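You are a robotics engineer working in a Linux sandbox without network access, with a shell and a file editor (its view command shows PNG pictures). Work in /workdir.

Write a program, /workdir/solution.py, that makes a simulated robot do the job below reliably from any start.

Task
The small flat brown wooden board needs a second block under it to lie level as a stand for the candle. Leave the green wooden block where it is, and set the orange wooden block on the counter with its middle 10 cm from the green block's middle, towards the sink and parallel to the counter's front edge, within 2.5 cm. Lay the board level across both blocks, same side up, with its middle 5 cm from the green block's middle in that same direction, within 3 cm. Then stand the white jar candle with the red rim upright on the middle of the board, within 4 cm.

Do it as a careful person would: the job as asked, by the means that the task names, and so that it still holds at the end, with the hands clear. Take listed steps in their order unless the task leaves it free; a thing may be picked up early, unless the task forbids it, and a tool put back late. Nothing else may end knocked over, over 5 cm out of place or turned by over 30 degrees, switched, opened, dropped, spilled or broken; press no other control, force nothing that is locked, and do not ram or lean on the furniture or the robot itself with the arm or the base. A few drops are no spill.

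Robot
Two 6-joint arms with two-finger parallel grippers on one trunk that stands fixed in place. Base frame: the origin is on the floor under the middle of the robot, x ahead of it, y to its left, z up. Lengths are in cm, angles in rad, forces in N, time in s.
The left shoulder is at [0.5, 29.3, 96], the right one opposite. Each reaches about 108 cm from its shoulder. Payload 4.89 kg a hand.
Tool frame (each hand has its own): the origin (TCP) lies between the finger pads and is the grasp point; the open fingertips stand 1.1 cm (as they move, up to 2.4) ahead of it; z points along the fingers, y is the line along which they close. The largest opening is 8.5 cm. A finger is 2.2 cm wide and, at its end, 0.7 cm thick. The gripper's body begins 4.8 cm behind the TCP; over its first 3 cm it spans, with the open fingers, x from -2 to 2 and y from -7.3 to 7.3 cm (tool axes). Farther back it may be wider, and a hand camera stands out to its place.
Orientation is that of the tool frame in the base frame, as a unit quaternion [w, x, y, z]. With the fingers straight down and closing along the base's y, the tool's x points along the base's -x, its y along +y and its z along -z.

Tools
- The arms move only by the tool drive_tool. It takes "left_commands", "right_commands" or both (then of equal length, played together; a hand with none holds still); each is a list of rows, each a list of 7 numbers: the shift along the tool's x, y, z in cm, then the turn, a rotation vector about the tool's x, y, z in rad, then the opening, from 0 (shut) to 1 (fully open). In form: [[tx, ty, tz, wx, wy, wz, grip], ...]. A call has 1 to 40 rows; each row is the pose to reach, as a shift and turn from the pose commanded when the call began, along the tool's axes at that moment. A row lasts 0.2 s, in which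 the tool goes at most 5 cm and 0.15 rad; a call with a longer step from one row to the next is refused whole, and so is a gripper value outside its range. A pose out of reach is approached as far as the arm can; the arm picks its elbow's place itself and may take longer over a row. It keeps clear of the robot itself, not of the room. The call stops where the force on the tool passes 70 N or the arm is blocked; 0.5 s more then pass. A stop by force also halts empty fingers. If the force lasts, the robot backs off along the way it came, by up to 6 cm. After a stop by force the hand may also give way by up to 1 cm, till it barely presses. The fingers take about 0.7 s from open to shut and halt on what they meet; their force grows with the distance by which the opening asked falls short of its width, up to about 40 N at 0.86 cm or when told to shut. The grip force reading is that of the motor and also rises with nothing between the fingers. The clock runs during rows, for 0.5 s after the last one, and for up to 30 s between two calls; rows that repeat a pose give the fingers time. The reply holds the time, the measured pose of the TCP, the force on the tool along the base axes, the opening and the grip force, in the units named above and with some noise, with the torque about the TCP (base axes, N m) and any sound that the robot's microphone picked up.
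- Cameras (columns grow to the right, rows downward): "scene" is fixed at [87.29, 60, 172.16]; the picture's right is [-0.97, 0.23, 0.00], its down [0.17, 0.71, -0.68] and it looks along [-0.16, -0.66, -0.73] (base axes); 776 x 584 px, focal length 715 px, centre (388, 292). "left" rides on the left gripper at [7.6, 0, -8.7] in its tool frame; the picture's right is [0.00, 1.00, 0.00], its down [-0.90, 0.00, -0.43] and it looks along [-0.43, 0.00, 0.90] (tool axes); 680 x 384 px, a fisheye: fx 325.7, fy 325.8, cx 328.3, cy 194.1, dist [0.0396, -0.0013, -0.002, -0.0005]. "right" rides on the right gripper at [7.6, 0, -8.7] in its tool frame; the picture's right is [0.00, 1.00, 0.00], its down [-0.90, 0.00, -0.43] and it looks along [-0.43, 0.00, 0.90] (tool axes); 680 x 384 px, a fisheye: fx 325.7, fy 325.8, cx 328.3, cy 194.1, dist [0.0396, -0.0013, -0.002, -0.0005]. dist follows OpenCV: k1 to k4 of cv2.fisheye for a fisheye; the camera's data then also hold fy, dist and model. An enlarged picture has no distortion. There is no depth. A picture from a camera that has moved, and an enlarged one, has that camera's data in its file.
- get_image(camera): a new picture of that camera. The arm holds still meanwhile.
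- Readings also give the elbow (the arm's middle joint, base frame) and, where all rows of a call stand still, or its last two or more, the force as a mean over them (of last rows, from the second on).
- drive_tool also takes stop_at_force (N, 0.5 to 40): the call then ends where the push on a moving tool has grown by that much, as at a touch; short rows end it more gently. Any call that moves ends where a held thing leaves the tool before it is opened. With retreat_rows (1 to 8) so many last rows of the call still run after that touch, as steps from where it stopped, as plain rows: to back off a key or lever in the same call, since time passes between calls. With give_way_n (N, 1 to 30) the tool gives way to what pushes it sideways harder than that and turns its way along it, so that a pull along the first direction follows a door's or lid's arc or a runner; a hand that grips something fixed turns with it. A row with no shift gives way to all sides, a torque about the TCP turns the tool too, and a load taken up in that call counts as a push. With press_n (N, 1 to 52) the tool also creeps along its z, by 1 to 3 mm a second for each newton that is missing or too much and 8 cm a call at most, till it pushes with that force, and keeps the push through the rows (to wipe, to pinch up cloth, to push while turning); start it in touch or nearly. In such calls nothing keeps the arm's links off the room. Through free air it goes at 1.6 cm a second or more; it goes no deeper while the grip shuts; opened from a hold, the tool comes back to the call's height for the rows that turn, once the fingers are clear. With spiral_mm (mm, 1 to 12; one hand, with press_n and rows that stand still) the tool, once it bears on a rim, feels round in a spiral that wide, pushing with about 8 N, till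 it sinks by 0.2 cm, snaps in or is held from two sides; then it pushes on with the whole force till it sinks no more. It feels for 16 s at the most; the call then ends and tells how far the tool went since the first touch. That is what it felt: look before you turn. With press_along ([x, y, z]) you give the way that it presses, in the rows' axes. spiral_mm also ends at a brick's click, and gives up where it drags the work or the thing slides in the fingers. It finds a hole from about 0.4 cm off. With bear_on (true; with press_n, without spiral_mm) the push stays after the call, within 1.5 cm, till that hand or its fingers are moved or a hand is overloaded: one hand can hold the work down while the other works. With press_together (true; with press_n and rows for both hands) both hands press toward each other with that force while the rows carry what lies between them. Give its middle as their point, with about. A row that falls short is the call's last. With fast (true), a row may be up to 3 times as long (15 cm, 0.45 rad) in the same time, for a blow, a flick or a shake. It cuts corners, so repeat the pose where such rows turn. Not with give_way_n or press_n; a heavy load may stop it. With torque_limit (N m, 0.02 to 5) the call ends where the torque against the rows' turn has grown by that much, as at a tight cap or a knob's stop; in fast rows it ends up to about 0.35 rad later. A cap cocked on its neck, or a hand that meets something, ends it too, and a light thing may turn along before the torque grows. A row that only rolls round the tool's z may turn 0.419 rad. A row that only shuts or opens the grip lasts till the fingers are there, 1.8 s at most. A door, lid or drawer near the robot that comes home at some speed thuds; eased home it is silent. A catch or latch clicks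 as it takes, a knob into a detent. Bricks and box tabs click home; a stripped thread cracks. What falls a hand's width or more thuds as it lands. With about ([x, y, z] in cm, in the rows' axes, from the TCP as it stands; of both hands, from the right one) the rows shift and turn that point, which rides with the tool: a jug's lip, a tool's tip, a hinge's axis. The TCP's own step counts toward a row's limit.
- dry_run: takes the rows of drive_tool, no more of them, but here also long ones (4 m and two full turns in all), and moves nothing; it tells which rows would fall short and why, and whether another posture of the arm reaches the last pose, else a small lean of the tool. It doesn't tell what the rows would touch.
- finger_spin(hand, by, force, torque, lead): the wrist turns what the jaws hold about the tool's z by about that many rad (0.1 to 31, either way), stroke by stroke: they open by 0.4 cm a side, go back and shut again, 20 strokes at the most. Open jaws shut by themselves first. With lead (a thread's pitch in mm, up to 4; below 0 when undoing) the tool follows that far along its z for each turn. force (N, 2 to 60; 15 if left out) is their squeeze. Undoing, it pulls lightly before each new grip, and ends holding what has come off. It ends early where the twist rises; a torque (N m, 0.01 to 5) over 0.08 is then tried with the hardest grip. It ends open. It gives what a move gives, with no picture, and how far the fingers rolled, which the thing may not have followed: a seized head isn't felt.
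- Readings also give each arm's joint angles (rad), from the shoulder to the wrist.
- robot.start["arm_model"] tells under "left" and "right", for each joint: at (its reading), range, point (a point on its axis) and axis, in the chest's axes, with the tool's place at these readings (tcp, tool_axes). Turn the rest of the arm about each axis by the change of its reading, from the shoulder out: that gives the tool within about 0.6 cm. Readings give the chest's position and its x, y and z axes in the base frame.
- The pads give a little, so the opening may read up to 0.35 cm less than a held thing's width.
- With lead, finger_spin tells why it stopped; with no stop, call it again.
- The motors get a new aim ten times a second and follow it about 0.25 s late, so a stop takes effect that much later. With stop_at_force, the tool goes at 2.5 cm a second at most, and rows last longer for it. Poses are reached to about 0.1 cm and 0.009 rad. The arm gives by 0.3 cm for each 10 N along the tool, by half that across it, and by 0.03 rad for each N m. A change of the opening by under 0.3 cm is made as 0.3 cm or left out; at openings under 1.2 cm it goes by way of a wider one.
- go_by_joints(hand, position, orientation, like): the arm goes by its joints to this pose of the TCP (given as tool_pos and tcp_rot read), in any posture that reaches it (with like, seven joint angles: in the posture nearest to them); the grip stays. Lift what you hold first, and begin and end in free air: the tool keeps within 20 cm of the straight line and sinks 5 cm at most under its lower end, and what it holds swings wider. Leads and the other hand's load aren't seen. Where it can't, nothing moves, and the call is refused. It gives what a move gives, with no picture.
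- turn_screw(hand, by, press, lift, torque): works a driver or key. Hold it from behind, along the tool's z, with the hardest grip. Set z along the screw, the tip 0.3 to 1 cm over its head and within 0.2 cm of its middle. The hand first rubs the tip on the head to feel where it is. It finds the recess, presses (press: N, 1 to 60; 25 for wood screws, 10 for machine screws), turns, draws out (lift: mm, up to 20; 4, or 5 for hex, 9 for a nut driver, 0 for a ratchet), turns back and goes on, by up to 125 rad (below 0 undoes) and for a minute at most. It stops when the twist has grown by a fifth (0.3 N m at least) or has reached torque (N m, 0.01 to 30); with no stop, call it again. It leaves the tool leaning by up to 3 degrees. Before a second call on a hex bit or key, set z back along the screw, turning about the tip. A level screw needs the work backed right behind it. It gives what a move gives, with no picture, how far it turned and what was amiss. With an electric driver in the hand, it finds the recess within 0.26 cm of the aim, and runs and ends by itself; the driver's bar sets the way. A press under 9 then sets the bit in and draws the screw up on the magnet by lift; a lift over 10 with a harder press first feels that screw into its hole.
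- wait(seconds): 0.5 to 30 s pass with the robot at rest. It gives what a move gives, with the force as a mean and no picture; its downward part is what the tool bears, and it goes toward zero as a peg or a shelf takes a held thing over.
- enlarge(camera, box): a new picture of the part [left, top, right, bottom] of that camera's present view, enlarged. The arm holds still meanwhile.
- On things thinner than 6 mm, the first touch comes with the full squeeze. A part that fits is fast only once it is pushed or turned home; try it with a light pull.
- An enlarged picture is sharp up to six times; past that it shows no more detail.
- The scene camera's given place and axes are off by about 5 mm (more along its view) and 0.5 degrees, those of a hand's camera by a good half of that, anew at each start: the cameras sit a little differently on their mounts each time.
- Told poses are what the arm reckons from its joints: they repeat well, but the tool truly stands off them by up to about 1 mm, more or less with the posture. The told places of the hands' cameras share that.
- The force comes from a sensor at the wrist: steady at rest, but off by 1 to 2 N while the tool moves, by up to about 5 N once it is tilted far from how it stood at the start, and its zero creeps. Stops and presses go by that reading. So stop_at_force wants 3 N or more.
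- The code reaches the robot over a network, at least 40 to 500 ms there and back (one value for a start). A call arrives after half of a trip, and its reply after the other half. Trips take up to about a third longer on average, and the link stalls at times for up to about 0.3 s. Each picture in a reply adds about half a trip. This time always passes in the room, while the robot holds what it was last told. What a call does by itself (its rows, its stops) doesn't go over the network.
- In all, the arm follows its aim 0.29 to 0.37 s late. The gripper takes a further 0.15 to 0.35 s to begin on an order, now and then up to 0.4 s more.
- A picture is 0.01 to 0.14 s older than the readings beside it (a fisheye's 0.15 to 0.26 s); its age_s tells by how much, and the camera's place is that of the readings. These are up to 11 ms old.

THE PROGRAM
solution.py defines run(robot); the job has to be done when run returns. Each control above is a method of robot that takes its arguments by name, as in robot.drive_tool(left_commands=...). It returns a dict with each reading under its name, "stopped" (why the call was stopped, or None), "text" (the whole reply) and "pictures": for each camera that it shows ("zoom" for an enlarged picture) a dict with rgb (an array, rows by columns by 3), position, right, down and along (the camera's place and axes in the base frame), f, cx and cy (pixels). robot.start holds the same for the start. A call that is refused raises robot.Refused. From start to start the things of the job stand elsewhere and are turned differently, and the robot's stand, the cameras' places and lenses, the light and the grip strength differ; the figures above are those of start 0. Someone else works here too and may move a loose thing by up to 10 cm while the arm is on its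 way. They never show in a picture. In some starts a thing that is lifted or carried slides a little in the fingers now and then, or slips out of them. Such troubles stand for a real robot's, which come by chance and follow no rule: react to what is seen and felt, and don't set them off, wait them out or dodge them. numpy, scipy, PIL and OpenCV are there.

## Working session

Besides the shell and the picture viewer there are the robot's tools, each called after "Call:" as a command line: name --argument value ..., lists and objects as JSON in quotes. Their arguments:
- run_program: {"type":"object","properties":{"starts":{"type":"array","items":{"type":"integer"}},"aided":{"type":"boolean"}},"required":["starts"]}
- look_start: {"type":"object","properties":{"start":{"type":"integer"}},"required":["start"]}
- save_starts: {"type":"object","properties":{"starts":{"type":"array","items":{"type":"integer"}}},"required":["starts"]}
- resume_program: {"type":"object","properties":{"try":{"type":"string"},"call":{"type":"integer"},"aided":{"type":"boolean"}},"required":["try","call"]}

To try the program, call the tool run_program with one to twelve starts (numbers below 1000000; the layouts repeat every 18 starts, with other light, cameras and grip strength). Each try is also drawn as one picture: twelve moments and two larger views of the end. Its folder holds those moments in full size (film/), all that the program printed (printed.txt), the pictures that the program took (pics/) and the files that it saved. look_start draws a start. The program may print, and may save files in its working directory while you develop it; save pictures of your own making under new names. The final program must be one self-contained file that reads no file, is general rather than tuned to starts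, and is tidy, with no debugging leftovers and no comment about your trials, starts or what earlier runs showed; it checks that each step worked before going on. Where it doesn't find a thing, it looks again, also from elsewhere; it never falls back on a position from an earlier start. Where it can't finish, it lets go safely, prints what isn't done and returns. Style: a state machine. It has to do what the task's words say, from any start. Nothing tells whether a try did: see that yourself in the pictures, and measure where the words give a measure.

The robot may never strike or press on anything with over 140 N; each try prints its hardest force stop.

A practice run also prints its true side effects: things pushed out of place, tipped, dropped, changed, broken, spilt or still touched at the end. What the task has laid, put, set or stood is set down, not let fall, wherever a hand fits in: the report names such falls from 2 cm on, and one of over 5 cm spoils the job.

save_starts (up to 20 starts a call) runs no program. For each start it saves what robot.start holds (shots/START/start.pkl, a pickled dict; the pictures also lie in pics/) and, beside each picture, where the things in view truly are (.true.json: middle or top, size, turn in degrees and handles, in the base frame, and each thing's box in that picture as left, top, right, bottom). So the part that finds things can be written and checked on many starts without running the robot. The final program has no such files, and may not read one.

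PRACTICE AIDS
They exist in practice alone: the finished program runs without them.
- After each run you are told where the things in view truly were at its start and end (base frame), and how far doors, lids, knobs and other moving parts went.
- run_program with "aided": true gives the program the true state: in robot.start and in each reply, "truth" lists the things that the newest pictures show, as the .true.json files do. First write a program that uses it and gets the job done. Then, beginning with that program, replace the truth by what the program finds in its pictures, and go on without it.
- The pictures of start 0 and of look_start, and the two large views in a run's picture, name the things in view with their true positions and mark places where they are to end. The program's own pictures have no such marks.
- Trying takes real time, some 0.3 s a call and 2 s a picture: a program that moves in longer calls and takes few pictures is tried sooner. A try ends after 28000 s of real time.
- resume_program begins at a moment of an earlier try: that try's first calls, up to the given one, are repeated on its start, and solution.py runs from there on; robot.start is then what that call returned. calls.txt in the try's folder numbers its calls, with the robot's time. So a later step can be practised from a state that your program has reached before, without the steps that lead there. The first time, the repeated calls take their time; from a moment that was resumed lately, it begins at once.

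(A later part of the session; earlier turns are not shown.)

Call:
run_program --starts '[1000,1001,1002,1003,1004,1005,1006,1007,1008,1009,1010,1011]'

```text
start 1000: the program ran to its end; ended at 209 s after 85 calls; force stops 0; side effects: none; picture: runs/019_start1000/film.png
truly, at the start (base frame, cm): building brick middle [65.8, -34.1, 93.0], turned -90.0 degrees; toaster counter top [81.0, -20.0, 91.0], turned -90.0 degrees; butter dish lid middle [79.0, 25.5, 91.6], turned 0.0 degrees; jar candle middle [82.2, -22.3, 97.2], turned -35.0 degrees; building brick middle [87.6, -8.6, 93.0], turned -90.0 degrees
truly, at the end (base frame, cm): building brick middle [87.8, 1.3, 93.0], turned -90.0 degrees; toaster counter top [81.0, -20.0, 91.0], turned -90.0 degrees; butter dish lid middle [87.5, -3.6, 95.6], turned 0.0 degrees; jar candle middle [88.1, -3.9, 102.5], turned 5.0 degrees
truly, parts that move: toaster lever slides from 0 (shut) to 76 (open) mm: -0 at the start, -0 to -0 on the way, -0 at the end; toaster browning dial turns from 0 (shut) to 250 (open) degrees: 100 at the start, 100 to 100 on the way, 100 at the end; cutlery drawer slides from 0 (shut) to 450 (open) mm: 0 at the start, 0 to 0 on the way, 0 at the end; utensil drawer slides from 0 (shut) to 450 (open) mm: 0 at the start, 0 to 0 on the way, 0 at the end; toaster cancel button slides from 0 (shut) to 2 (open) mm: -0 at the start, -0 to -0 on the way, -0 at the end; sink tap turns from 0 (shut) to 70 (open) degrees: 0 at the start, 0 to 0 on the way, 0 at the end; tap spout turns from -75 (shut) to 60 (open) degrees: -42 at the start, -42 to -42 on the way, -42 at the end
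The job is done.

start 1001: the program ran to its end; ended at 253 s after 111 calls; force stops 0; side effects: none; picture: runs/019_start1001/film.png
truly, at the start (base frame, cm): building brick middle [90.8, -4.7, 93.0], turned -90.0 degrees; toaster counter top [81.0, -15.0, 91.0], turned -90.0 degrees; butter dish lid middle [75.4, 24.8, 91.6], turned 0.0 degrees; jar candle middle [67.4, -41.6, 97.2], turned 158.0 degrees; building brick middle [78.0, -16.6, 93.0], turned -90.0 degrees
truly, at the end (base frame, cm): building brick middle [78.1, -6.5, 93.0], turned -90.0 degrees; butter dish lid middle [77.9, -11.5, 95.6], turned 0.0 degrees; jar candle middle [78.4, -11.4, 102.5], turned 162.0 degrees
truly, parts that move: toaster browning dial turns from 0 (shut) to 250 (open) degrees: 100 at the start, 100 to 100 on the way, 100 at the end; toaster lever slides from 0 (shut) to 76 (open) mm: -0 at the start, -0 to -0 on the way, -0 at the end; utensil drawer slides from 0 (shut) to 450 (open) mm: 0 at the start, 0 to 0 on the way, 0 at the end; toaster cancel button slides from 0 (shut) to 2 (open) mm: -0 at the start, -0 to -0 on the way, -0 at the end; cutlery drawer slides from 0 (shut) to 450 (open) mm: 0 at the start, 0 to 0 on the way, 0 at the end; sink tap turns from 0 (shut) to 70 (open) degrees: 0 at the start, 0 to 0 on the way, 0 at the end; tap spout turns from -75 (shut) to 60 (open) degrees: -42 at the start, -42 to -42 on the way, -42 at the end
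The job is done.

start 1002: the program ran to its end; ended at 284 s after 125 calls; force stops 0; side effects: none; picture: runs/019_start1002/film.png
truly, at the start (base frame, cm): building brick middle [64.9, -13.9, 93.0], turned -90.0 degrees; toaster counter top [81.0, -15.0, 91.0], turned -90.0 degrees; butter dish lid middle [81.9, 30.3, 91.6], turned 0.0 degrees; jar candle middle [65.2, -32.6, 97.2], turned 15.0 degrees; building brick middle [74.4, -14.9, 93.0], turned -90.0 degrees
truly, at the end (base frame, cm): building brick middle [74.4, -5.3, 93.0], turned -90.0 degrees; toaster counter top [81.0, -15.0, 91.0], turned -90.0 degrees; butter dish lid middle [74.0, -9.3, 95.6], turned 0.0 degrees; jar candle middle [75.0, -9.6, 102.5], turned 22.0 degrees
truly, parts that move: toaster browning dial turns from 0 (shut) to 250 (open) degrees: 100 at the start, 100 to 100 on the way, 100 at the end; toaster lever slides from 0 (shut) to 76 (open) mm: -0 at the start, -0 to -0 on the way, -0 at the end; utensil drawer slides from 0 (shut) to 450 (open) mm: 0 at the start, 0 to 0 on the way, 0 at the end; toaster cancel button slides from 0 (shut) to 2 (open) mm: -0 at the start, -0 to -0 on the way, -0 at the end; cutlery drawer slides from 0 (shut) to 450 (open) mm: 0 at the start, 0 to 0 on the way, 0 at the end; sink tap turns from 0 (shut) to 70 (open) degrees: 0 at the start, 0 to 0 on the way, 0 at the end; tap spout turns from -75 (shut) to 60 (open) degrees: -42 at the start, -42 to -42 on the way, -42 at the end
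lay_board: the board is sliding out of the fingers
The job is done.

start 1003: the program ran to its end; ended at 267 s after 105 calls; force stops 0; side effects: none; picture: runs/019_start1003/film.png
truly, at the start (base frame, cm): building brick middle [67.0, 6.0, 93.0], turned -90.0 degrees; toaster counter top [86.0, -15.0, 91.0], turned -90.0 degrees; butter dish lid middle [92.2, 11.4, 91.6], turned 0.0 degrees; jar candle middle [73.8, -22.0, 97.2], turned -172.0 degrees
truly, at the end (base frame, cm): building brick middle [90.1, 1.1, 93.0], turned -89.0 degrees; toaster counter top [86.0, -15.0, 91.0], turned -90.0 degrees; butter dish lid middle [90.3, -3.4, 95.6], turned 0.0 degrees; jar candle middle [89.9, -3.1, 102.5], turned -175.0 degrees
truly, parts that move: toaster browning dial turns from 0 (shut) to 250 (open) degrees: 100 at the start, 100 to 100 on the way, 100 at the end; toaster lever slides from 0 (shut) to 76 (open) mm: -0 at the start, -0 to -0 on the way, -0 at the end; utensil drawer slides from 0 (shut) to 450 (open) mm: 0 at the start, 0 to 0 on the way, 0 at the end; cutlery drawer slides from 0 (shut) to 450 (open) mm: 0 at the start, 0 to 0 on the way, 0 at the end; toaster cancel button slides from 0 (shut) to 2 (open) mm: -0 at the start, -0 to -0 on the way, -0 at the end; sink tap turns from 0 (shut) to 70 (open) degrees: 0 at the start, 0 to 0 on the way, 0 at the end; tap spout turns from -75 (shut) to 60 (open) degrees: -42 at the start, -42 to -42 on the way, -42 at the end; sink lamp switch turns from -25 (shut) to 25 (open) degrees: 25 at the start, 25 to 25 on the way, 25 at the end
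The job is done.

start 1004: the program ran to its end; ended at 385 s after 138 calls; force stops 0; side effects: none; picture: runs/019_start1004/film.png
truly, at the start (base frame, cm): building brick middle [74.4, -0.8, 93.0], turned -90.0 degrees; toaster counter top [86.0, -20.0, 91.0], turned -90.0 degrees; butter dish lid middle [85.4, 25.7, 91.6], turned 0.0 degrees; jar candle middle [70.0, -29.1, 97.2], turned -119.0 degrees
truly, at the end (base frame, cm): building brick middle [90.9, 11.6, 93.0], turned -88.0 degrees; toaster counter top [86.0, -20.0, 91.0], turned -90.0 degrees; butter dish lid middle [90.7, 6.3, 95.6], turned 2.0 degrees; jar candle middle [91.3, 6.1, 102.5], turned -118.0 degrees
truly, parts that move: cutlery drawer slides from 0 (shut) to 450 (open) mm: 0 at the start, 0 to 0 on the way, 0 at the end; toaster cancel button slides from 0 (shut) to 2 (open) mm: -0 at the start, -0 to -0 on the way, -0 at the end; toaster lever slides from 0 (shut) to 76 (open) mm: -0 at the start, -0 to -0 on the way, -0 at the end; toaster browning dial turns from 0 (shut) to 250 (open) degrees: 100 at the start, 100 to 100 on the way, 100 at the end; tap spout turns from -75 (shut) to 60 (open) degrees: -42 at the start, -42 to -42 on the way, -42 at the end; sink tap turns from 0 (shut) to 70 (open) degrees: 0 at the start, 0 to 0 on the way, 0 at the end; utensil drawer slides from 0 (shut) to 450 (open) mm: 0 at the start, 0 to 0 on the way, 0 at the end; sink lamp switch turns from -25 (shut) to 25 (open) degrees: 25 at the start, 25 to 25 on the way, 25 at the end
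lay_board: the board is not in the fingers
The job is done.

start 1005: the program ran to its end; ended at 226 s after 95 calls; force stops 0; side effects: none; picture: runs/019_start1005/film.png
truly, at the start (base frame, cm): building brick middle [71.8, -1.5, 93.0], turned -90.0 degrees; toaster counter top [86.0, -10.0, 91.0], turned -90.0 degrees; butter dish lid middle [82.2, 30.4, 91.6], turned 0.0 degrees; jar candle middle [74.4, -15.3, 97.2], turned 132.0 degrees
truly, at the end (base frame, cm): building brick middle [85.1, 8.8, 93.0], turned -90.0 degrees; toaster counter top [86.0, -10.0, 91.0], turned -90.0 degrees; butter dish lid middle [85.1, 4.1, 95.6], turned 0.0 degrees; jar candle middle [85.5, 4.0, 102.5], turned 131.0 degrees
truly, parts that move: toaster browning dial turns from 0 (shut) to 250 (open) degrees: 100 at the start, 100 to 100 on the way, 100 at the end; toaster lever slides from 0 (shut) to 76 (open) mm: -0 at the start, -0 to -0 on the way, -0 at the end; cutlery drawer slides from 0 (shut) to 450 (open) mm: 0 at the start, 0 to 0 on the way, 0 at the end; utensil drawer slides from 0 (shut) to 450 (open) mm: 0 at the start, 0 to 0 on the way, 0 at the end; toaster cancel button slides from 0 (shut) to 2 (open) mm: -0 at the start, -0 to -0 on the way, -0 at the end; sink tap turns from 0 (shut) to 70 (open) degrees: 0 at the start, 0 to 0 on the way, 0 at the end; tap spout turns from -75 (shut) to 60 (open) degrees: -42 at the start, -42 to -42 on the way, -42 at the end
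The job is done.

start 1006: the program ran to its end; ended at 209 s after 86 calls; force stops 0; side effects: none; picture: runs/019_start1006/film.png
truly, at the start (base frame, cm): building brick middle [84.7, -4.8, 93.0], turned -90.0 degrees; toaster counter top [81.0, -15.0, 91.0], turned -90.0 degrees; butter dish lid middle [80.7, 24.4, 91.6], turned 0.0 degrees; jar candle middle [72.1, -30.6, 97.2], turned 115.0 degrees
truly, at the end (base frame, cm): building brick middle [73.8, 13.2, 93.0], turned -90.0 degrees; toaster counter top [81.0, -15.0, 91.0], turned -90.0 degrees; butter dish lid middle [73.7, 8.8, 95.6], turned 0.0 degrees; jar candle middle [74.2, 8.9, 102.5], turned 120.0 degrees
truly, parts that move: cutlery drawer slides from 0 (shut) to 450 (open) mm: 0 at the start, 0 to 0 on the way, 0 at the end; toaster browning dial turns from 0 (shut) to 250 (open) degrees: 100 at the start, 100 to 100 on the way, 100 at the end; toaster lever slides from 0 (shut) to 76 (open) mm: -0 at the start, -0 to -0 on the way, -0 at the end; utensil drawer slides from 0 (shut) to 450 (open) mm: 0 at the start, 0 to 0 on the way, 0 at the end; sink lamp switch turns from -25 (shut) to 25 (open) degrees: 25 at the start, 25 to 25 on the way, 25 at the end; toaster cancel button slides from 0 (shut) to 2 (open) mm: -0 at the start, -0 to -0 on the way, -0 at the end; sink tap turns from 0 (shut) to 70 (open) degrees: 0 at the start, 0 to 0 on the way, 0 at the end; tap spout turns from -75 (shut) to 60 (open) degrees: -42 at the start, -42 to -42 on the way, -42 at the end
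The job is done.

start 1007: the program ran to its end; ended at 203 s after 85 calls; force stops 0; side effects: none; picture: runs/019_start1007/film.png
truly, at the start (base frame, cm): building brick middle [70.1, -17.8, 93.0], turned -90.0 degrees; toaster counter top [81.0, -20.0, 91.0], turned -90.0 degrees; butter dish lid middle [71.5, 24.1, 91.6], turned 0.0 degrees; jar candle middle [66.4, -40.0, 97.2], turned 64.0 degrees
truly, at the end (base frame, cm): building brick middle [90.3, 1.6, 93.0], turned -90.0 degrees; toaster counter top [81.0, -20.0, 91.0], turned -90.0 degrees; butter dish lid middle [90.1, -3.3, 95.6], turned -1.0 degrees; jar candle middle [90.7, -3.6, 102.5], turned 85.0 degrees
truly, parts that move: toaster lever slides from 0 (shut) to 76 (open) mm: -0 at the start, -0 to -0 on the way, -0 at the end; toaster browning dial turns from 0 (shut) to 250 (open) degrees: 100 at the start, 100 to 100 on the way, 100 at the end; cutlery drawer slides from 0 (shut) to 450 (open) mm: 0 at the start, 0 to 0 on the way, 0 at the end; toaster cancel button slides from 0 (shut) to 2 (open) mm: -0 at the start, -0 to -0 on the way, -0 at the end; utensil drawer slides from 0 (shut) to 450 (open) mm: 0 at the start, 0 to 0 on the way, 0 at the end; sink tap turns from 0 (shut) to 70 (open) degrees: 0 at the start, 0 to 0 on the way, 0 at the end; tap spout turns from -75 (shut) to 60 (open) degrees: -42 at the start, -42 to -42 on the way, -42 at the end; sink lamp switch turns from -25 (shut) to 25 (open) degrees: 25 at the start, 25 to 25 on the way, 25 at the end
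The job is done.

start 1008: the program ran to its end; ended at 224 s after 99 calls; force stops 0; side effects: none; picture: runs/019_start1008/film.png
truly, at the start (base frame, cm): building brick middle [74.5, -25.5, 93.0], turned -90.0 degrees; toaster counter top [91.0, -20.0, 91.0], turned -90.0 degrees; butter dish lid middle [90.9, 13.9, 91.6], turned 0.0 degrees; jar candle middle [89.7, -44.7, 97.2], turned -102.0 degrees
truly, at the end (base frame, cm): building brick middle [89.1, -3.6, 93.0], turned -90.0 degrees; toaster counter top [91.0, -20.0, 91.0], turned -90.0 degrees; butter dish lid middle [88.6, -8.1, 95.6], turned 0.0 degrees; jar candle middle [89.3, -8.1, 102.5], turned -103.0 degrees
truly, parts that move: toaster cancel button slides from 0 (shut) to 2 (open) mm: -0 at the start, -0 to -0 on the way, -0 at the end; toaster browning dial turns from 0 (shut) to 250 (open) degrees: 100 at the start, 100 to 100 on the way, 100 at the end; toaster lever slides from 0 (shut) to 76 (open) mm: -0 at the start, -0 to -0 on the way, -0 at the end; utensil drawer slides from 0 (shut) to 450 (open) mm: 0 at the start, 0 to 0 on the way, 0 at the end; cutlery drawer slides from 0 (shut) to 450 (open) mm: 0 at the start, 0 to 0 on the way, 0 at the end; sink tap turns from 0 (shut) to 70 (open) degrees: 0 at the start, 0 to 0 on the way, 0 at the end; tap spout turns from -75 (shut) to 60 (open) degrees: -42 at the start, -42 to -42 on the way, -42 at the end
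The job is done.

start 1009: the program ran to its end; ended at 230 s after 99 calls; force stops 0; side effects: none; picture: runs/019_start1009/film.png
truly, at the start (base frame, cm): building brick middle [68.0, -5.2, 93.0], turned -90.0 degrees; toaster counter top [86.0, -20.0, 91.0], turned -90.0 degrees; butter dish lid middle [76.1, 24.2, 91.6], turned 0.0 degrees; jar candle middle [78.8, -36.3, 97.2], turned 161.0 degrees; building brick middle [78.4, -8.1, 93.0], turned -90.0 degrees
truly, at the end (base frame, cm): building brick middle [77.8, 1.3, 93.0], turned -90.0 degrees; toaster counter top [86.0, -20.0, 91.0], turned -90.0 degrees; butter dish lid middle [78.2, -3.1, 95.6], turned 0.0 degrees; jar candle middle [77.9, -3.1, 102.5], turned 155.0 degrees
truly, parts that move: toaster browning dial turns from 0 (shut) to 250 (open) degrees: 100 at the start, 100 to 100 on the way, 100 at the end; toaster lever slides from 0 (shut) to 76 (open) mm: -0 at the start, -0 to -0 on the way, -0 at the end; cutlery drawer slides from 0 (shut) to 450 (open) mm: 0 at the start, 0 to 0 on the way, 0 at the end; utensil drawer slides from 0 (shut) to 450 (open) mm: 0 at the start, 0 to 0 on the way, 0 at the end; toaster cancel button slides from 0 (shut) to 2 (open) mm: -0 at the start, -0 to -0 on the way, -0 at the end; sink tap turns from 0 (shut) to 70 (open) degrees: 0 at the start, 0 to 0 on the way, 0 at the end; tap spout turns from -75 (shut) to 60 (open) degrees: -42 at the start, -42 to -42 on the way, -42 at the end
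The job is done.

start 1010: the program ran to its end; ended at 225 s after 98 calls; force stops 0; side effects: none; picture: runs/019_start1010/film.png
truly, at the start (base frame, cm): building brick middle [79.3, -37.1, 93.0], turned -90.0 degrees; toaster counter top [86.0, -20.0, 91.0], turned -90.0 degrees; butter dish lid middle [74.4, 25.3, 91.6], turned 0.0 degrees; jar candle middle [89.7, -23.3, 97.2], turned 162.0 degrees
truly, at the end (base frame, cm): building brick middle [99.9, -0.4, 93.0], turned -90.0 degrees; toaster counter top [86.0, -20.0, 91.0], turned -90.0 degrees; butter dish lid middle [99.8, -5.3, 95.6], turned -5.0 degrees; jar candle middle [100.0, -5.2, 102.5], turned -177.0 degrees
truly, parts that move: toaster lever slides from 0 (shut) to 76 (open) mm: -0 at the start, -0 to -0 on the way, -0 at the end; toaster browning dial turns from 0 (shut) to 250 (open) degrees: 100 at the start, 100 to 100 on the way, 100 at the end; sink lamp switch turns from -25 (shut) to 25 (open) degrees: 25 at the start, 25 to 25 on the way, 25 at the end; cutlery drawer slides from 0 (shut) to 450 (open) mm: 0 at the start, 0 to 0 on the way, 0 at the end; utensil drawer slides from 0 (shut) to 450 (open) mm: 0 at the start, 0 to 0 on the way, 0 at the end; toaster cancel button slides from 0 (shut) to 2 (open) mm: -0 at the start, -0 to -0 on the way, -0 at the end; sink tap turns from 0 (shut) to 70 (open) degrees: 0 at the start, 0 to 0 on the way, 0 at the end; tap spout turns from -75 (shut) to 60 (open) degrees: -42 at the start, -42 to -42 on the way, -42 at the end
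The job is done.

start 1011: the program ran to its end; ended at 221 s after 86 calls; force stops 0; side effects: none; picture: runs/019_start1011/film.png
truly, at the start (base frame, cm): building brick middle [80.4, -11.4, 93.0], turned -90.0 degrees; toaster counter top [86.0, -15.0, 91.0], turned -90.0 degrees; butter dish lid middle [95.1, 19.2, 91.6], turned 0.0 degrees; jar candle middle [84.9, -31.8, 97.2], turned 23.0 degrees; building brick middle [76.3, 0.0, 93.0], turned -90.0 degrees
truly, at the end (base frame, cm): building brick middle [76.3, 9.8, 93.0], turned -90.0 degrees; toaster counter top [86.0, -15.0, 91.0], turned -90.0 degrees; butter dish lid middle [76.3, 5.0, 95.6], turned 0.0 degrees; jar candle middle [76.7, 5.2, 102.5], turned 27.0 degrees
truly, parts that move: toaster cancel button slides from 0 (shut) to 2 (open) mm: -0 at the start, -0 to -0 on the way, -0 at the end; toaster browning dial turns from 0 (shut) to 250 (open) degrees: 100 at the start, 100 to 100 on the way, 100 at the end; cutlery drawer slides from 0 (shut) to 450 (open) mm: 0 at the start, 0 to 0 on the way, 0 at the end; toaster lever slides from 0 (shut) to 76 (open) mm: -0 at the start, -0 to -0 on the way, -0 at the end; utensil drawer slides from 0 (shut) to 450 (open) mm: 0 at the start, 0 to 0 on the way, 0 at the end; sink tap turns from 0 (shut) to 70 (open) degrees: 0 at the start, 0 to 0 on the way, 0 at the end
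The job is done.
```

```bash
cd /workdir && ls && ls runs | tail -15 && diff solution.py old/final_v1.py && echo same && wc -l solution.py
```

```text
__pycache__
build.sh
dev
old
pics
runs
shots
show.py
solution.py
src
start0
018_start254
018_start272
018_start290
019_start1000
019_start1001
019_start1002
019_start1003
019_start1004
019_start1005
019_start1006
019_start1007
019_start1008
019_start1009
019_start1010
019_start1011
same
1286 solution.py
```

View /workdir/runs/019_start1004/film.png

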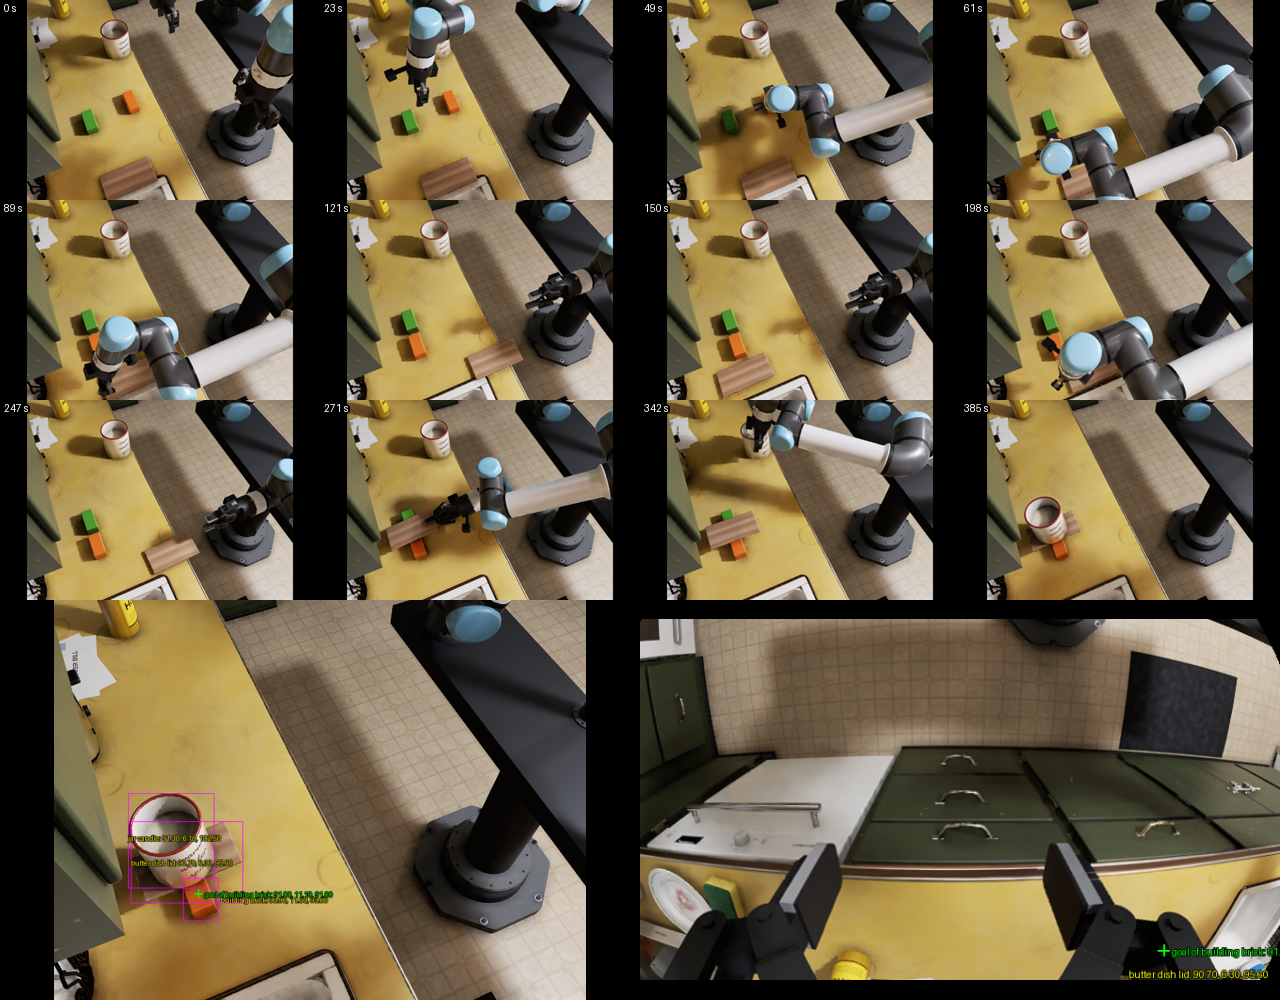

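Call:
run_program --starts '[1012,1013,1014,1015,1016,1017,1018,1019,1020,1021,1022,1023]'

```text
start 1012: the program ran to its end; ended at 237 s after 102 calls; force stops 0; side effects: none; picture: runs/020_start1012/film.png
truly, at the start (base frame, cm): building brick middle [66.5, -2.1, 93.0], turned -90.0 degrees; toaster counter top [86.0, -20.0, 91.0], turned -90.0 degrees; butter dish lid middle [94.1, 22.5, 91.6], turned 0.0 degrees; jar candle middle [74.7, -39.1, 97.2], turned -116.0 degrees
truly, at the end (base frame, cm): building brick middle [88.4, -12.5, 93.0], turned -90.0 degrees; toaster counter top [86.0, -20.0, 91.0], turned -90.0 degrees; butter dish lid middle [88.2, -17.9, 95.6], turned -6.0 degrees; jar candle middle [88.8, -17.9, 102.5], turned -86.0 degrees
truly, parts that move: toaster cancel button slides from 0 (shut) to 2 (open) mm: -0 at the start, -0 to -0 on the way, -0 at the end; toaster browning dial turns from 0 (shut) to 250 (open) degrees: 100 at the start, 100 to 100 on the way, 100 at the end; toaster lever slides from 0 (shut) to 76 (open) mm: -0 at the start, -0 to -0 on the way, -0 at the end; utensil drawer slides from 0 (shut) to 450 (open) mm: 0 at the start, 0 to 0 on the way, 0 at the end; cutlery drawer slides from 0 (shut) to 450 (open) mm: 0 at the start, 0 to 0 on the way, 0 at the end; sink tap turns from 0 (shut) to 70 (open) degrees: 0 at the start, 0 to 0 on the way, 0 at the end; tap spout turns from -75 (shut) to 60 (open) degrees: -42 at the start, -42 to -42 on the way, -42 at the end
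The job is done.

start 1013: the program ran to its end; ended at 203 s after 85 calls; force stops 0; side effects: none; picture: runs/020_start1013/film.png
truly, at the start (base frame, cm): building brick middle [72.7, 12.5, 93.0], turned -90.0 degrees; toaster counter top [86.0, -15.0, 91.0], turned -90.0 degrees; butter dish lid middle [80.8, 30.0, 91.6], turned 0.0 degrees; jar candle middle [75.0, -38.1, 97.2], turned -88.0 degrees
truly, at the end (base frame, cm): building brick middle [83.0, -2.5, 93.0], turned -90.0 degrees; toaster counter top [86.0, -15.0, 91.0], turned -90.0 degrees; butter dish lid middle [82.7, -6.9, 95.6], turned -1.0 degrees; jar candle middle [83.0, -6.8, 102.5], turned -89.0 degrees
truly, parts that move: toaster cancel button slides from 0 (shut) to 2 (open) mm: -0 at the start, -0 to -0 on the way, -0 at the end; toaster browning dial turns from 0 (shut) to 250 (open) degrees: 100 at the start, 100 to 100 on the way, 100 at the end; toaster lever slides from 0 (shut) to 76 (open) mm: -0 at the start, -0 to -0 on the way, -0 at the end; utensil drawer slides from 0 (shut) to 450 (open) mm: 0 at the start, 0 to 0 on the way, 0 at the end; cutlery drawer slides from 0 (shut) to 450 (open) mm: 0 at the start, 0 to 0 on the way, 0 at the end; sink tap turns from 0 (shut) to 70 (open) degrees: 0 at the start, 0 to 0 on the way, 0 at the end; tap spout turns from -75 (shut) to 60 (open) degrees: -42 at the start, -42 to -42 on the way, -42 at the end
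The job is done.

start 1014: the program ran to its end; ended at 231 s after 94 calls; force stops 0; side effects: none; picture: runs/020_start1014/film.png
truly, at the start (base frame, cm): building brick middle [73.4, -9.7, 93.0], turned -90.0 degrees; toaster counter top [86.0, -10.0, 91.0], turned -90.0 degrees; butter dish lid middle [97.8, 31.2, 91.6], turned 0.0 degrees; jar candle middle [91.1, -12.7, 97.2], turned -75.0 degrees
truly, at the end (base frame, cm): building brick middle [88.1, 18.5, 93.0], turned -90.0 degrees; toaster counter top [86.0, -10.0, 91.0], turned -90.0 degrees; butter dish lid middle [88.1, 13.5, 95.6], turned 1.0 degrees; jar candle middle [88.3, 13.9, 102.5], turned -76.0 degrees
truly, parts that move: toaster browning dial turns from 0 (shut) to 250 (open) degrees: 100 at the start, 100 to 100 on the way, 100 at the end; cutlery drawer slides from 0 (shut) to 450 (open) mm: 0 at the start, 0 to 0 on the way, 0 at the end; toaster lever slides from 0 (shut) to 76 (open) mm: -0 at the start, -0 to -0 on the way, -0 at the end; utensil drawer slides from 0 (shut) to 450 (open) mm: 0 at the start, 0 to 0 on the way, 0 at the end; toaster cancel button slides from 0 (shut) to 2 (open) mm: -0 at the start, -0 to -0 on the way, -0 at the end; sink tap turns from 0 (shut) to 70 (open) degrees: 0 at the start, 0 to 0 on the way, 0 at the end; tap spout turns from -75 (shut) to 60 (open) degrees: -42 at the start, -42 to -42 on the way, -42 at the end
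The job is done.

start 1015: the program ran to its end; ended at 220 s after 94 calls; force stops 0; side effects: none; picture: runs/020_start1015/film.png
truly, at the start (base frame, cm): building brick middle [71.0, -24.1, 93.0], turned -90.0 degrees; toaster counter top [81.0, -15.0, 91.0], turned -90.0 degrees; butter dish lid middle [83.4, 20.1, 91.6], turned 0.0 degrees; jar candle middle [69.7, -41.6, 97.2], turned 161.0 degrees; building brick middle [70.8, -3.0, 93.0], turned -90.0 degrees; honey bottle middle [82.0, -56.5, 100.5], turned -90.0 degrees; toaster browning dial middle [95.0, -30.7, 94.8], turned to 100.0 degrees (shut 0.0, open 250.0); toaster cancel button middle [94.8, -24.7, 94.8], slid to -0.0 (shut 0.0, open 0.2)
truly, at the end (base frame, cm): building brick middle [70.8, 6.8, 93.0], turned -90.0 degrees; toaster counter top [81.0, -15.0, 91.0], turned -90.0 degrees; butter dish lid middle [70.6, 2.5, 95.6], turned 1.0 degrees; jar candle middle [71.4, 2.2, 102.5], turned 163.0 degrees
truly, parts that move: toaster browning dial turns from 0 (shut) to 250 (open) degrees: 100 at the start, 100 to 100 on the way, 100 at the end; toaster cancel button slides from 0 (shut) to 2 (open) mm: -0 at the start, -0 to -0 on the way, -0 at the end; toaster lever slides from 0 (shut) to 76 (open) mm: -0 at the start, -0 to -0 on the way, -0 at the end; cutlery drawer slides from 0 (shut) to 450 (open) mm: 0 at the start, 0 to 0 on the way, 0 at the end; utensil drawer slides from 0 (shut) to 450 (open) mm: 0 at the start, 0 to 0 on the way, 0 at the end; sink tap turns from 0 (shut) to 70 (open) degrees: 0 at the start, 0 to 0 on the way, 0 at the end
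The job is done.

start 1016: the program ran to its end; ended at 180 s after 84 calls; force stops 0; side effects: none; picture: runs/020_start1016/film.png
truly, at the start (base frame, cm): building brick middle [92.9, -7.6, 93.0], turned -90.0 degrees; toaster counter top [86.0, -20.0, 91.0], turned -90.0 degrees; butter dish lid middle [81.3, 18.9, 91.6], turned 0.0 degrees; jar candle middle [74.8, -19.5, 97.2], turned -30.0 degrees; building brick middle [79.9, -5.0, 93.0], turned -90.0 degrees
truly, at the end (base frame, cm): building brick middle [79.8, 4.7, 93.0], turned -90.0 degrees; toaster counter top [86.0, -20.0, 91.0], turned -90.0 degrees; butter dish lid middle [80.3, 0.5, 95.6], turned 1.0 degrees; jar candle middle [80.1, 0.1, 102.5], turned -27.0 degrees
truly, parts that move: toaster cancel button slides from 0 (shut) to 2 (open) mm: -0 at the start, -0 to -0 on the way, -0 at the end; toaster browning dial turns from 0 (shut) to 250 (open) degrees: 100 at the start, 100 to 100 on the way, 100 at the end; toaster lever slides from 0 (shut) to 76 (open) mm: -0 at the start, -0 to -0 on the way, -0 at the end; cutlery drawer slides from 0 (shut) to 450 (open) mm: 0 at the start, 0 to 0 on the way, 0 at the end; utensil drawer slides from 0 (shut) to 450 (open) mm: 0 at the start, 0 to 0 on the way, 0 at the end; sink tap turns from 0 (shut) to 70 (open) degrees: 0 at the start, 0 to 0 on the way, 0 at the end; tap spout turns from -75 (shut) to 60 (open) degrees: -42 at the start, -42 to -42 on the way, -42 at the end
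The job is done.

start 1017: the program ran to its end; ended at 228 s after 97 calls; force stops 0; side effects: none; picture: runs/020_start1017/film.png
truly, at the start (base frame, cm): building brick middle [70.6, 7.0, 93.0], turned -90.0 degrees; toaster counter top [86.0, -10.0, 91.0], turned -90.0 degrees; butter dish lid middle [95.7, 30.7, 91.6], turned 0.0 degrees; jar candle middle [77.3, -24.1, 97.2], turned -41.0 degrees
truly, at the end (base frame, cm): toaster counter top [86.0, -10.0, 91.0], turned -90.0 degrees; butter dish lid middle [83.6, -1.0, 95.6], turned -1.0 degrees; jar candle middle [83.7, -1.1, 102.5], turned -42.0 degrees
truly, parts that move: toaster browning dial turns from 0 (shut) to 250 (open) degrees: 100 at the start, 100 to 100 on the way, 100 at the end; toaster lever slides from 0 (shut) to 76 (open) mm: -0 at the start, -0 to -0 on the way, -0 at the end; utensil drawer slides from 0 (shut) to 450 (open) mm: 0 at the start, 0 to 0 on the way, 0 at the end; cutlery drawer slides from 0 (shut) to 450 (open) mm: 0 at the start, 0 to 0 on the way, 0 at the end; toaster cancel button slides from 0 (shut) to 2 (open) mm: -0 at the start, -0 to -0 on the way, -0 at the end; sink tap turns from 0 (shut) to 70 (open) degrees: 0 at the start, 0 to 0 on the way, 0 at the end; tap spout turns from -75 (shut) to 60 (open) degrees: -42 at the start, -42 to -42 on the way, -42 at the end
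The job is done.

start 1018: the program ran to its end; ended at 212 s after 85 calls; force stops 0; side effects: none; picture: runs/020_start1018/film.png
truly, at the start (base frame, cm): building brick middle [65.8, -34.1, 93.0], turned -90.0 degrees; toaster counter top [81.0, -20.0, 91.0], turned -90.0 degrees; butter dish lid middle [79.0, 25.5, 91.6], turned 0.0 degrees; jar candle middle [82.2, -22.3, 97.2], turned -35.0 degrees
truly, at the end (base frame, cm): building brick middle [87.8, 1.3, 93.0], turned -90.0 degrees; toaster counter top [81.0, -20.0, 91.0], turned -90.0 degrees; butter dish lid middle [87.5, -3.4, 95.6], turned 0.0 degrees; jar candle middle [88.5, -3.2, 102.5], turned -8.0 degrees
truly, parts that move: toaster lever slides from 0 (shut) to 76 (open) mm: -0 at the start, -0 to -0 on the way, -0 at the end; toaster browning dial turns from 0 (shut) to 250 (open) degrees: 100 at the start, 100 to 100 on the way, 100 at the end; cutlery drawer slides from 0 (shut) to 450 (open) mm: 0 at the start, 0 to 0 on the way, 0 at the end; toaster cancel button slides from 0 (shut) to 2 (open) mm: -0 at the start, -0 to -0 on the way, -0 at the end; utensil drawer slides from 0 (shut) to 450 (open) mm: 0 at the start, 0 to 0 on the way, 0 at the end; tap spout turns from -75 (shut) to 60 (open) degrees: -42 at the start, -42 to -42 on the way, -42 at the end; sink tap turns from 0 (shut) to 70 (open) degrees: 0 at the start, 0 to 0 on the way, 0 at the end
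The job is done.

start 1019: the program ran to its end; ended at 194 s after 86 calls; force stops 0; side effects: none; picture: runs/020_start1019/film.png
truly, at the start (base frame, cm): building brick middle [90.8, -4.7, 93.0], turned -90.0 degrees; toaster counter top [81.0, -15.0, 91.0], turned -90.0 degrees; butter dish lid middle [75.4, 24.8, 91.6], turned 0.0 degrees; jar candle middle [67.4, -41.6, 97.2], turned 158.0 degrees; building brick middle [78.0, -16.6, 93.0], turned -90.0 degrees
truly, at the end (base frame, cm): building brick middle [78.1, -6.9, 93.0], turned -90.0 degrees; butter dish lid middle [78.0, -11.3, 95.6], turned 0.0 degrees; jar candle middle [78.5, -11.2, 102.5], turned 160.0 degrees
truly, parts that move: toaster cancel button slides from 0 (shut) to 2 (open) mm: -0 at the start, -0 to -0 on the way, -0 at the end; toaster browning dial turns from 0 (shut) to 250 (open) degrees: 100 at the start, 100 to 100 on the way, 100 at the end; toaster lever slides from 0 (shut) to 76 (open) mm: -0 at the start, -0 to -0 on the way, -0 at the end; utensil drawer slides from 0 (shut) to 450 (open) mm: 0 at the start, 0 to 0 on the way, 0 at the end; cutlery drawer slides from 0 (shut) to 450 (open) mm: 0 at the start, 0 to 0 on the way, 0 at the end; tap spout turns from -75 (shut) to 60 (open) degrees: -42 at the start, -42 to -42 on the way, -42 at the end
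The job is done.

start 1020: the program ran to its end; ended at 217 s after 86 calls; force stops 0; side effects: none; picture: runs/020_start1020/film.png
truly, at the start (base frame, cm): building brick middle [64.9, -13.9, 93.0], turned -90.0 degrees; toaster counter top [81.0, -15.0, 91.0], turned -90.0 degrees; butter dish lid middle [81.9, 30.3, 91.6], turned 0.0 degrees; jar candle middle [65.2, -32.6, 97.2], turned 15.0 degrees; building brick middle [74.4, -14.9, 93.0], turned -90.0 degrees
truly, at the end (base frame, cm): building brick middle [74.4, -5.0, 93.0], turned -89.0 degrees; butter dish lid middle [74.2, -9.9, 95.6], turned 0.0 degrees; jar candle middle [75.2, -10.3, 102.5], turned 19.0 degrees
truly, parts that move: toaster browning dial turns from 0 (shut) to 250 (open) degrees: 100 at the start, 100 to 100 on the way, 100 at the end; toaster lever slides from 0 (shut) to 76 (open) mm: -0 at the start, -0 to -0 on the way, -0 at the end; utensil drawer slides from 0 (shut) to 450 (open) mm: 0 at the start, 0 to 0 on the way, 0 at the end; toaster cancel button slides from 0 (shut) to 2 (open) mm: -0 at the start, -0 to -0 on the way, -0 at the end; cutlery drawer slides from 0 (shut) to 450 (open) mm: 0 at the start, 0 to 0 on the way, 0 at the end; sink tap turns from 0 (shut) to 70 (open) degrees: 0 at the start, 0 to 0 on the way, 0 at the end; tap spout turns from -75 (shut) to 60 (open) degrees: -42 at the start, -42 to -42 on the way, -42 at the end
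The job is done.

start 1021: the program ran to its end; ended at 219 s after 86 calls; force stops 0; side effects: none; picture: runs/020_start1021/film.png
truly, at the start (base frame, cm): building brick middle [67.0, 6.0, 93.0], turned -90.0 degrees; toaster counter top [86.0, -15.0, 91.0], turned -90.0 degrees; butter dish lid middle [92.2, 11.4, 91.6], turned 0.0 degrees; jar candle middle [73.8, -22.0, 97.2], turned -172.0 degrees
truly, at the end (base frame, cm): building brick middle [89.9, 1.3, 93.0], turned -90.0 degrees; toaster counter top [86.0, -15.0, 91.0], turned -90.0 degrees; butter dish lid middle [90.3, -3.6, 95.6], turned 0.0 degrees; jar candle middle [90.2, -3.5, 102.5], turned -171.0 degrees
truly, parts that move: toaster browning dial turns from 0 (shut) to 250 (open) degrees: 100 at the start, 100 to 100 on the way, 100 at the end; toaster lever slides from 0 (shut) to 76 (open) mm: -0 at the start, -0 to -0 on the way, -0 at the end; utensil drawer slides from 0 (shut) to 450 (open) mm: 0 at the start, 0 to 0 on the way, 0 at the end; cutlery drawer slides from 0 (shut) to 450 (open) mm: 0 at the start, 0 to 0 on the way, 0 at the end; toaster cancel button slides from 0 (shut) to 2 (open) mm: -0 at the start, -0 to -0 on the way, -0 at the end; sink tap turns from 0 (shut) to 70 (open) degrees: 0 at the start, 0 to 0 on the way, 0 at the end
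The job is done.

start 1022: the program ran to its end; ended at 245 s after 100 calls; force stops 0; side effects: none; picture: runs/020_start1022/film.png
truly, at the start (base frame, cm): building brick middle [74.4, -0.8, 93.0], turned -90.0 degrees; toaster counter top [86.0, -20.0, 91.0], turned -90.0 degrees; butter dish lid middle [85.4, 25.7, 91.6], turned 0.0 degrees; jar candle middle [70.0, -29.1, 97.2], turned -119.0 degrees
truly, at the end (base frame, cm): building brick middle [91.5, 11.1, 93.0], turned -89.0 degrees; toaster counter top [86.0, -20.0, 91.0], turned -90.0 degrees; butter dish lid middle [90.9, 6.0, 95.6], turned -1.0 degrees; jar candle middle [91.2, 5.8, 102.5], turned -102.0 degrees
truly, parts that move: cutlery drawer slides from 0 (shut) to 450 (open) mm: 0 at the start, 0 to 0 on the way, 0 at the end; toaster cancel button slides from 0 (shut) to 2 (open) mm: -0 at the start, -0 to -0 on the way, -0 at the end; toaster lever slides from 0 (shut) to 76 (open) mm: -0 at the start, -0 to -0 on the way, -0 at the end; toaster browning dial turns from 0 (shut) to 250 (open) degrees: 100 at the start, 100 to 100 on the way, 100 at the end; utensil drawer slides from 0 (shut) to 450 (open) mm: 0 at the start, 0 to 0 on the way, 0 at the end; sink tap turns from 0 (shut) to 70 (open) degrees: 0 at the start, 0 to 0 on the way, 0 at the end; tap spout turns from -75 (shut) to 60 (open) degrees: -42 at the start, -42 to -42 on the way, -42 at the end
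The job is done.

start 1023: the program ran to its end; ended at 197 s after 84 calls; force stops 0; side effects: none; picture: runs/020_start1023/film.png
truly, at the start (base frame, cm): building brick middle [71.8, -1.5, 93.0], turned -90.0 degrees; toaster counter top [86.0, -10.0, 91.0], turned -90.0 degrees; butter dish lid middle [82.2, 30.4, 91.6], turned 0.0 degrees; jar candle middle [74.4, -15.3, 97.2], turned 132.0 degrees
truly, at the end (base frame, cm): building brick middle [85.2, 9.4, 93.0], turned -90.0 degrees; toaster counter top [86.0, -10.0, 91.0], turned -90.0 degrees; butter dish lid middle [85.0, 4.0, 95.6], turned 0.0 degrees; jar candle middle [85.2, 4.6, 102.5], turned 135.0 degrees
truly, parts that move: toaster browning dial turns from 0 (shut) to 250 (open) degrees: 100 at the start, 100 to 100 on the way, 100 at the end; toaster lever slides from 0 (shut) to 76 (open) mm: -0 at the start, -0 to -0 on the way, -0 at the end; cutlery drawer slides from 0 (shut) to 450 (open) mm: 0 at the start, 0 to 0 on the way, 0 at the end; utensil drawer slides from 0 (shut) to 450 (open) mm: 0 at the start, 0 to 0 on the way, 0 at the end; toaster cancel button slides from 0 (shut) to 2 (open) mm: -0 at the start, -0 to -0 on the way, -0 at the end; sink tap turns from 0 (shut) to 70 (open) degrees: 0 at the start, 0 to 0 on the way, 0 at the end; tap spout turns from -75 (shut) to 60 (open) degrees: -42 at the start, -42 to -42 on the way, -42 at the end
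The job is done.
```

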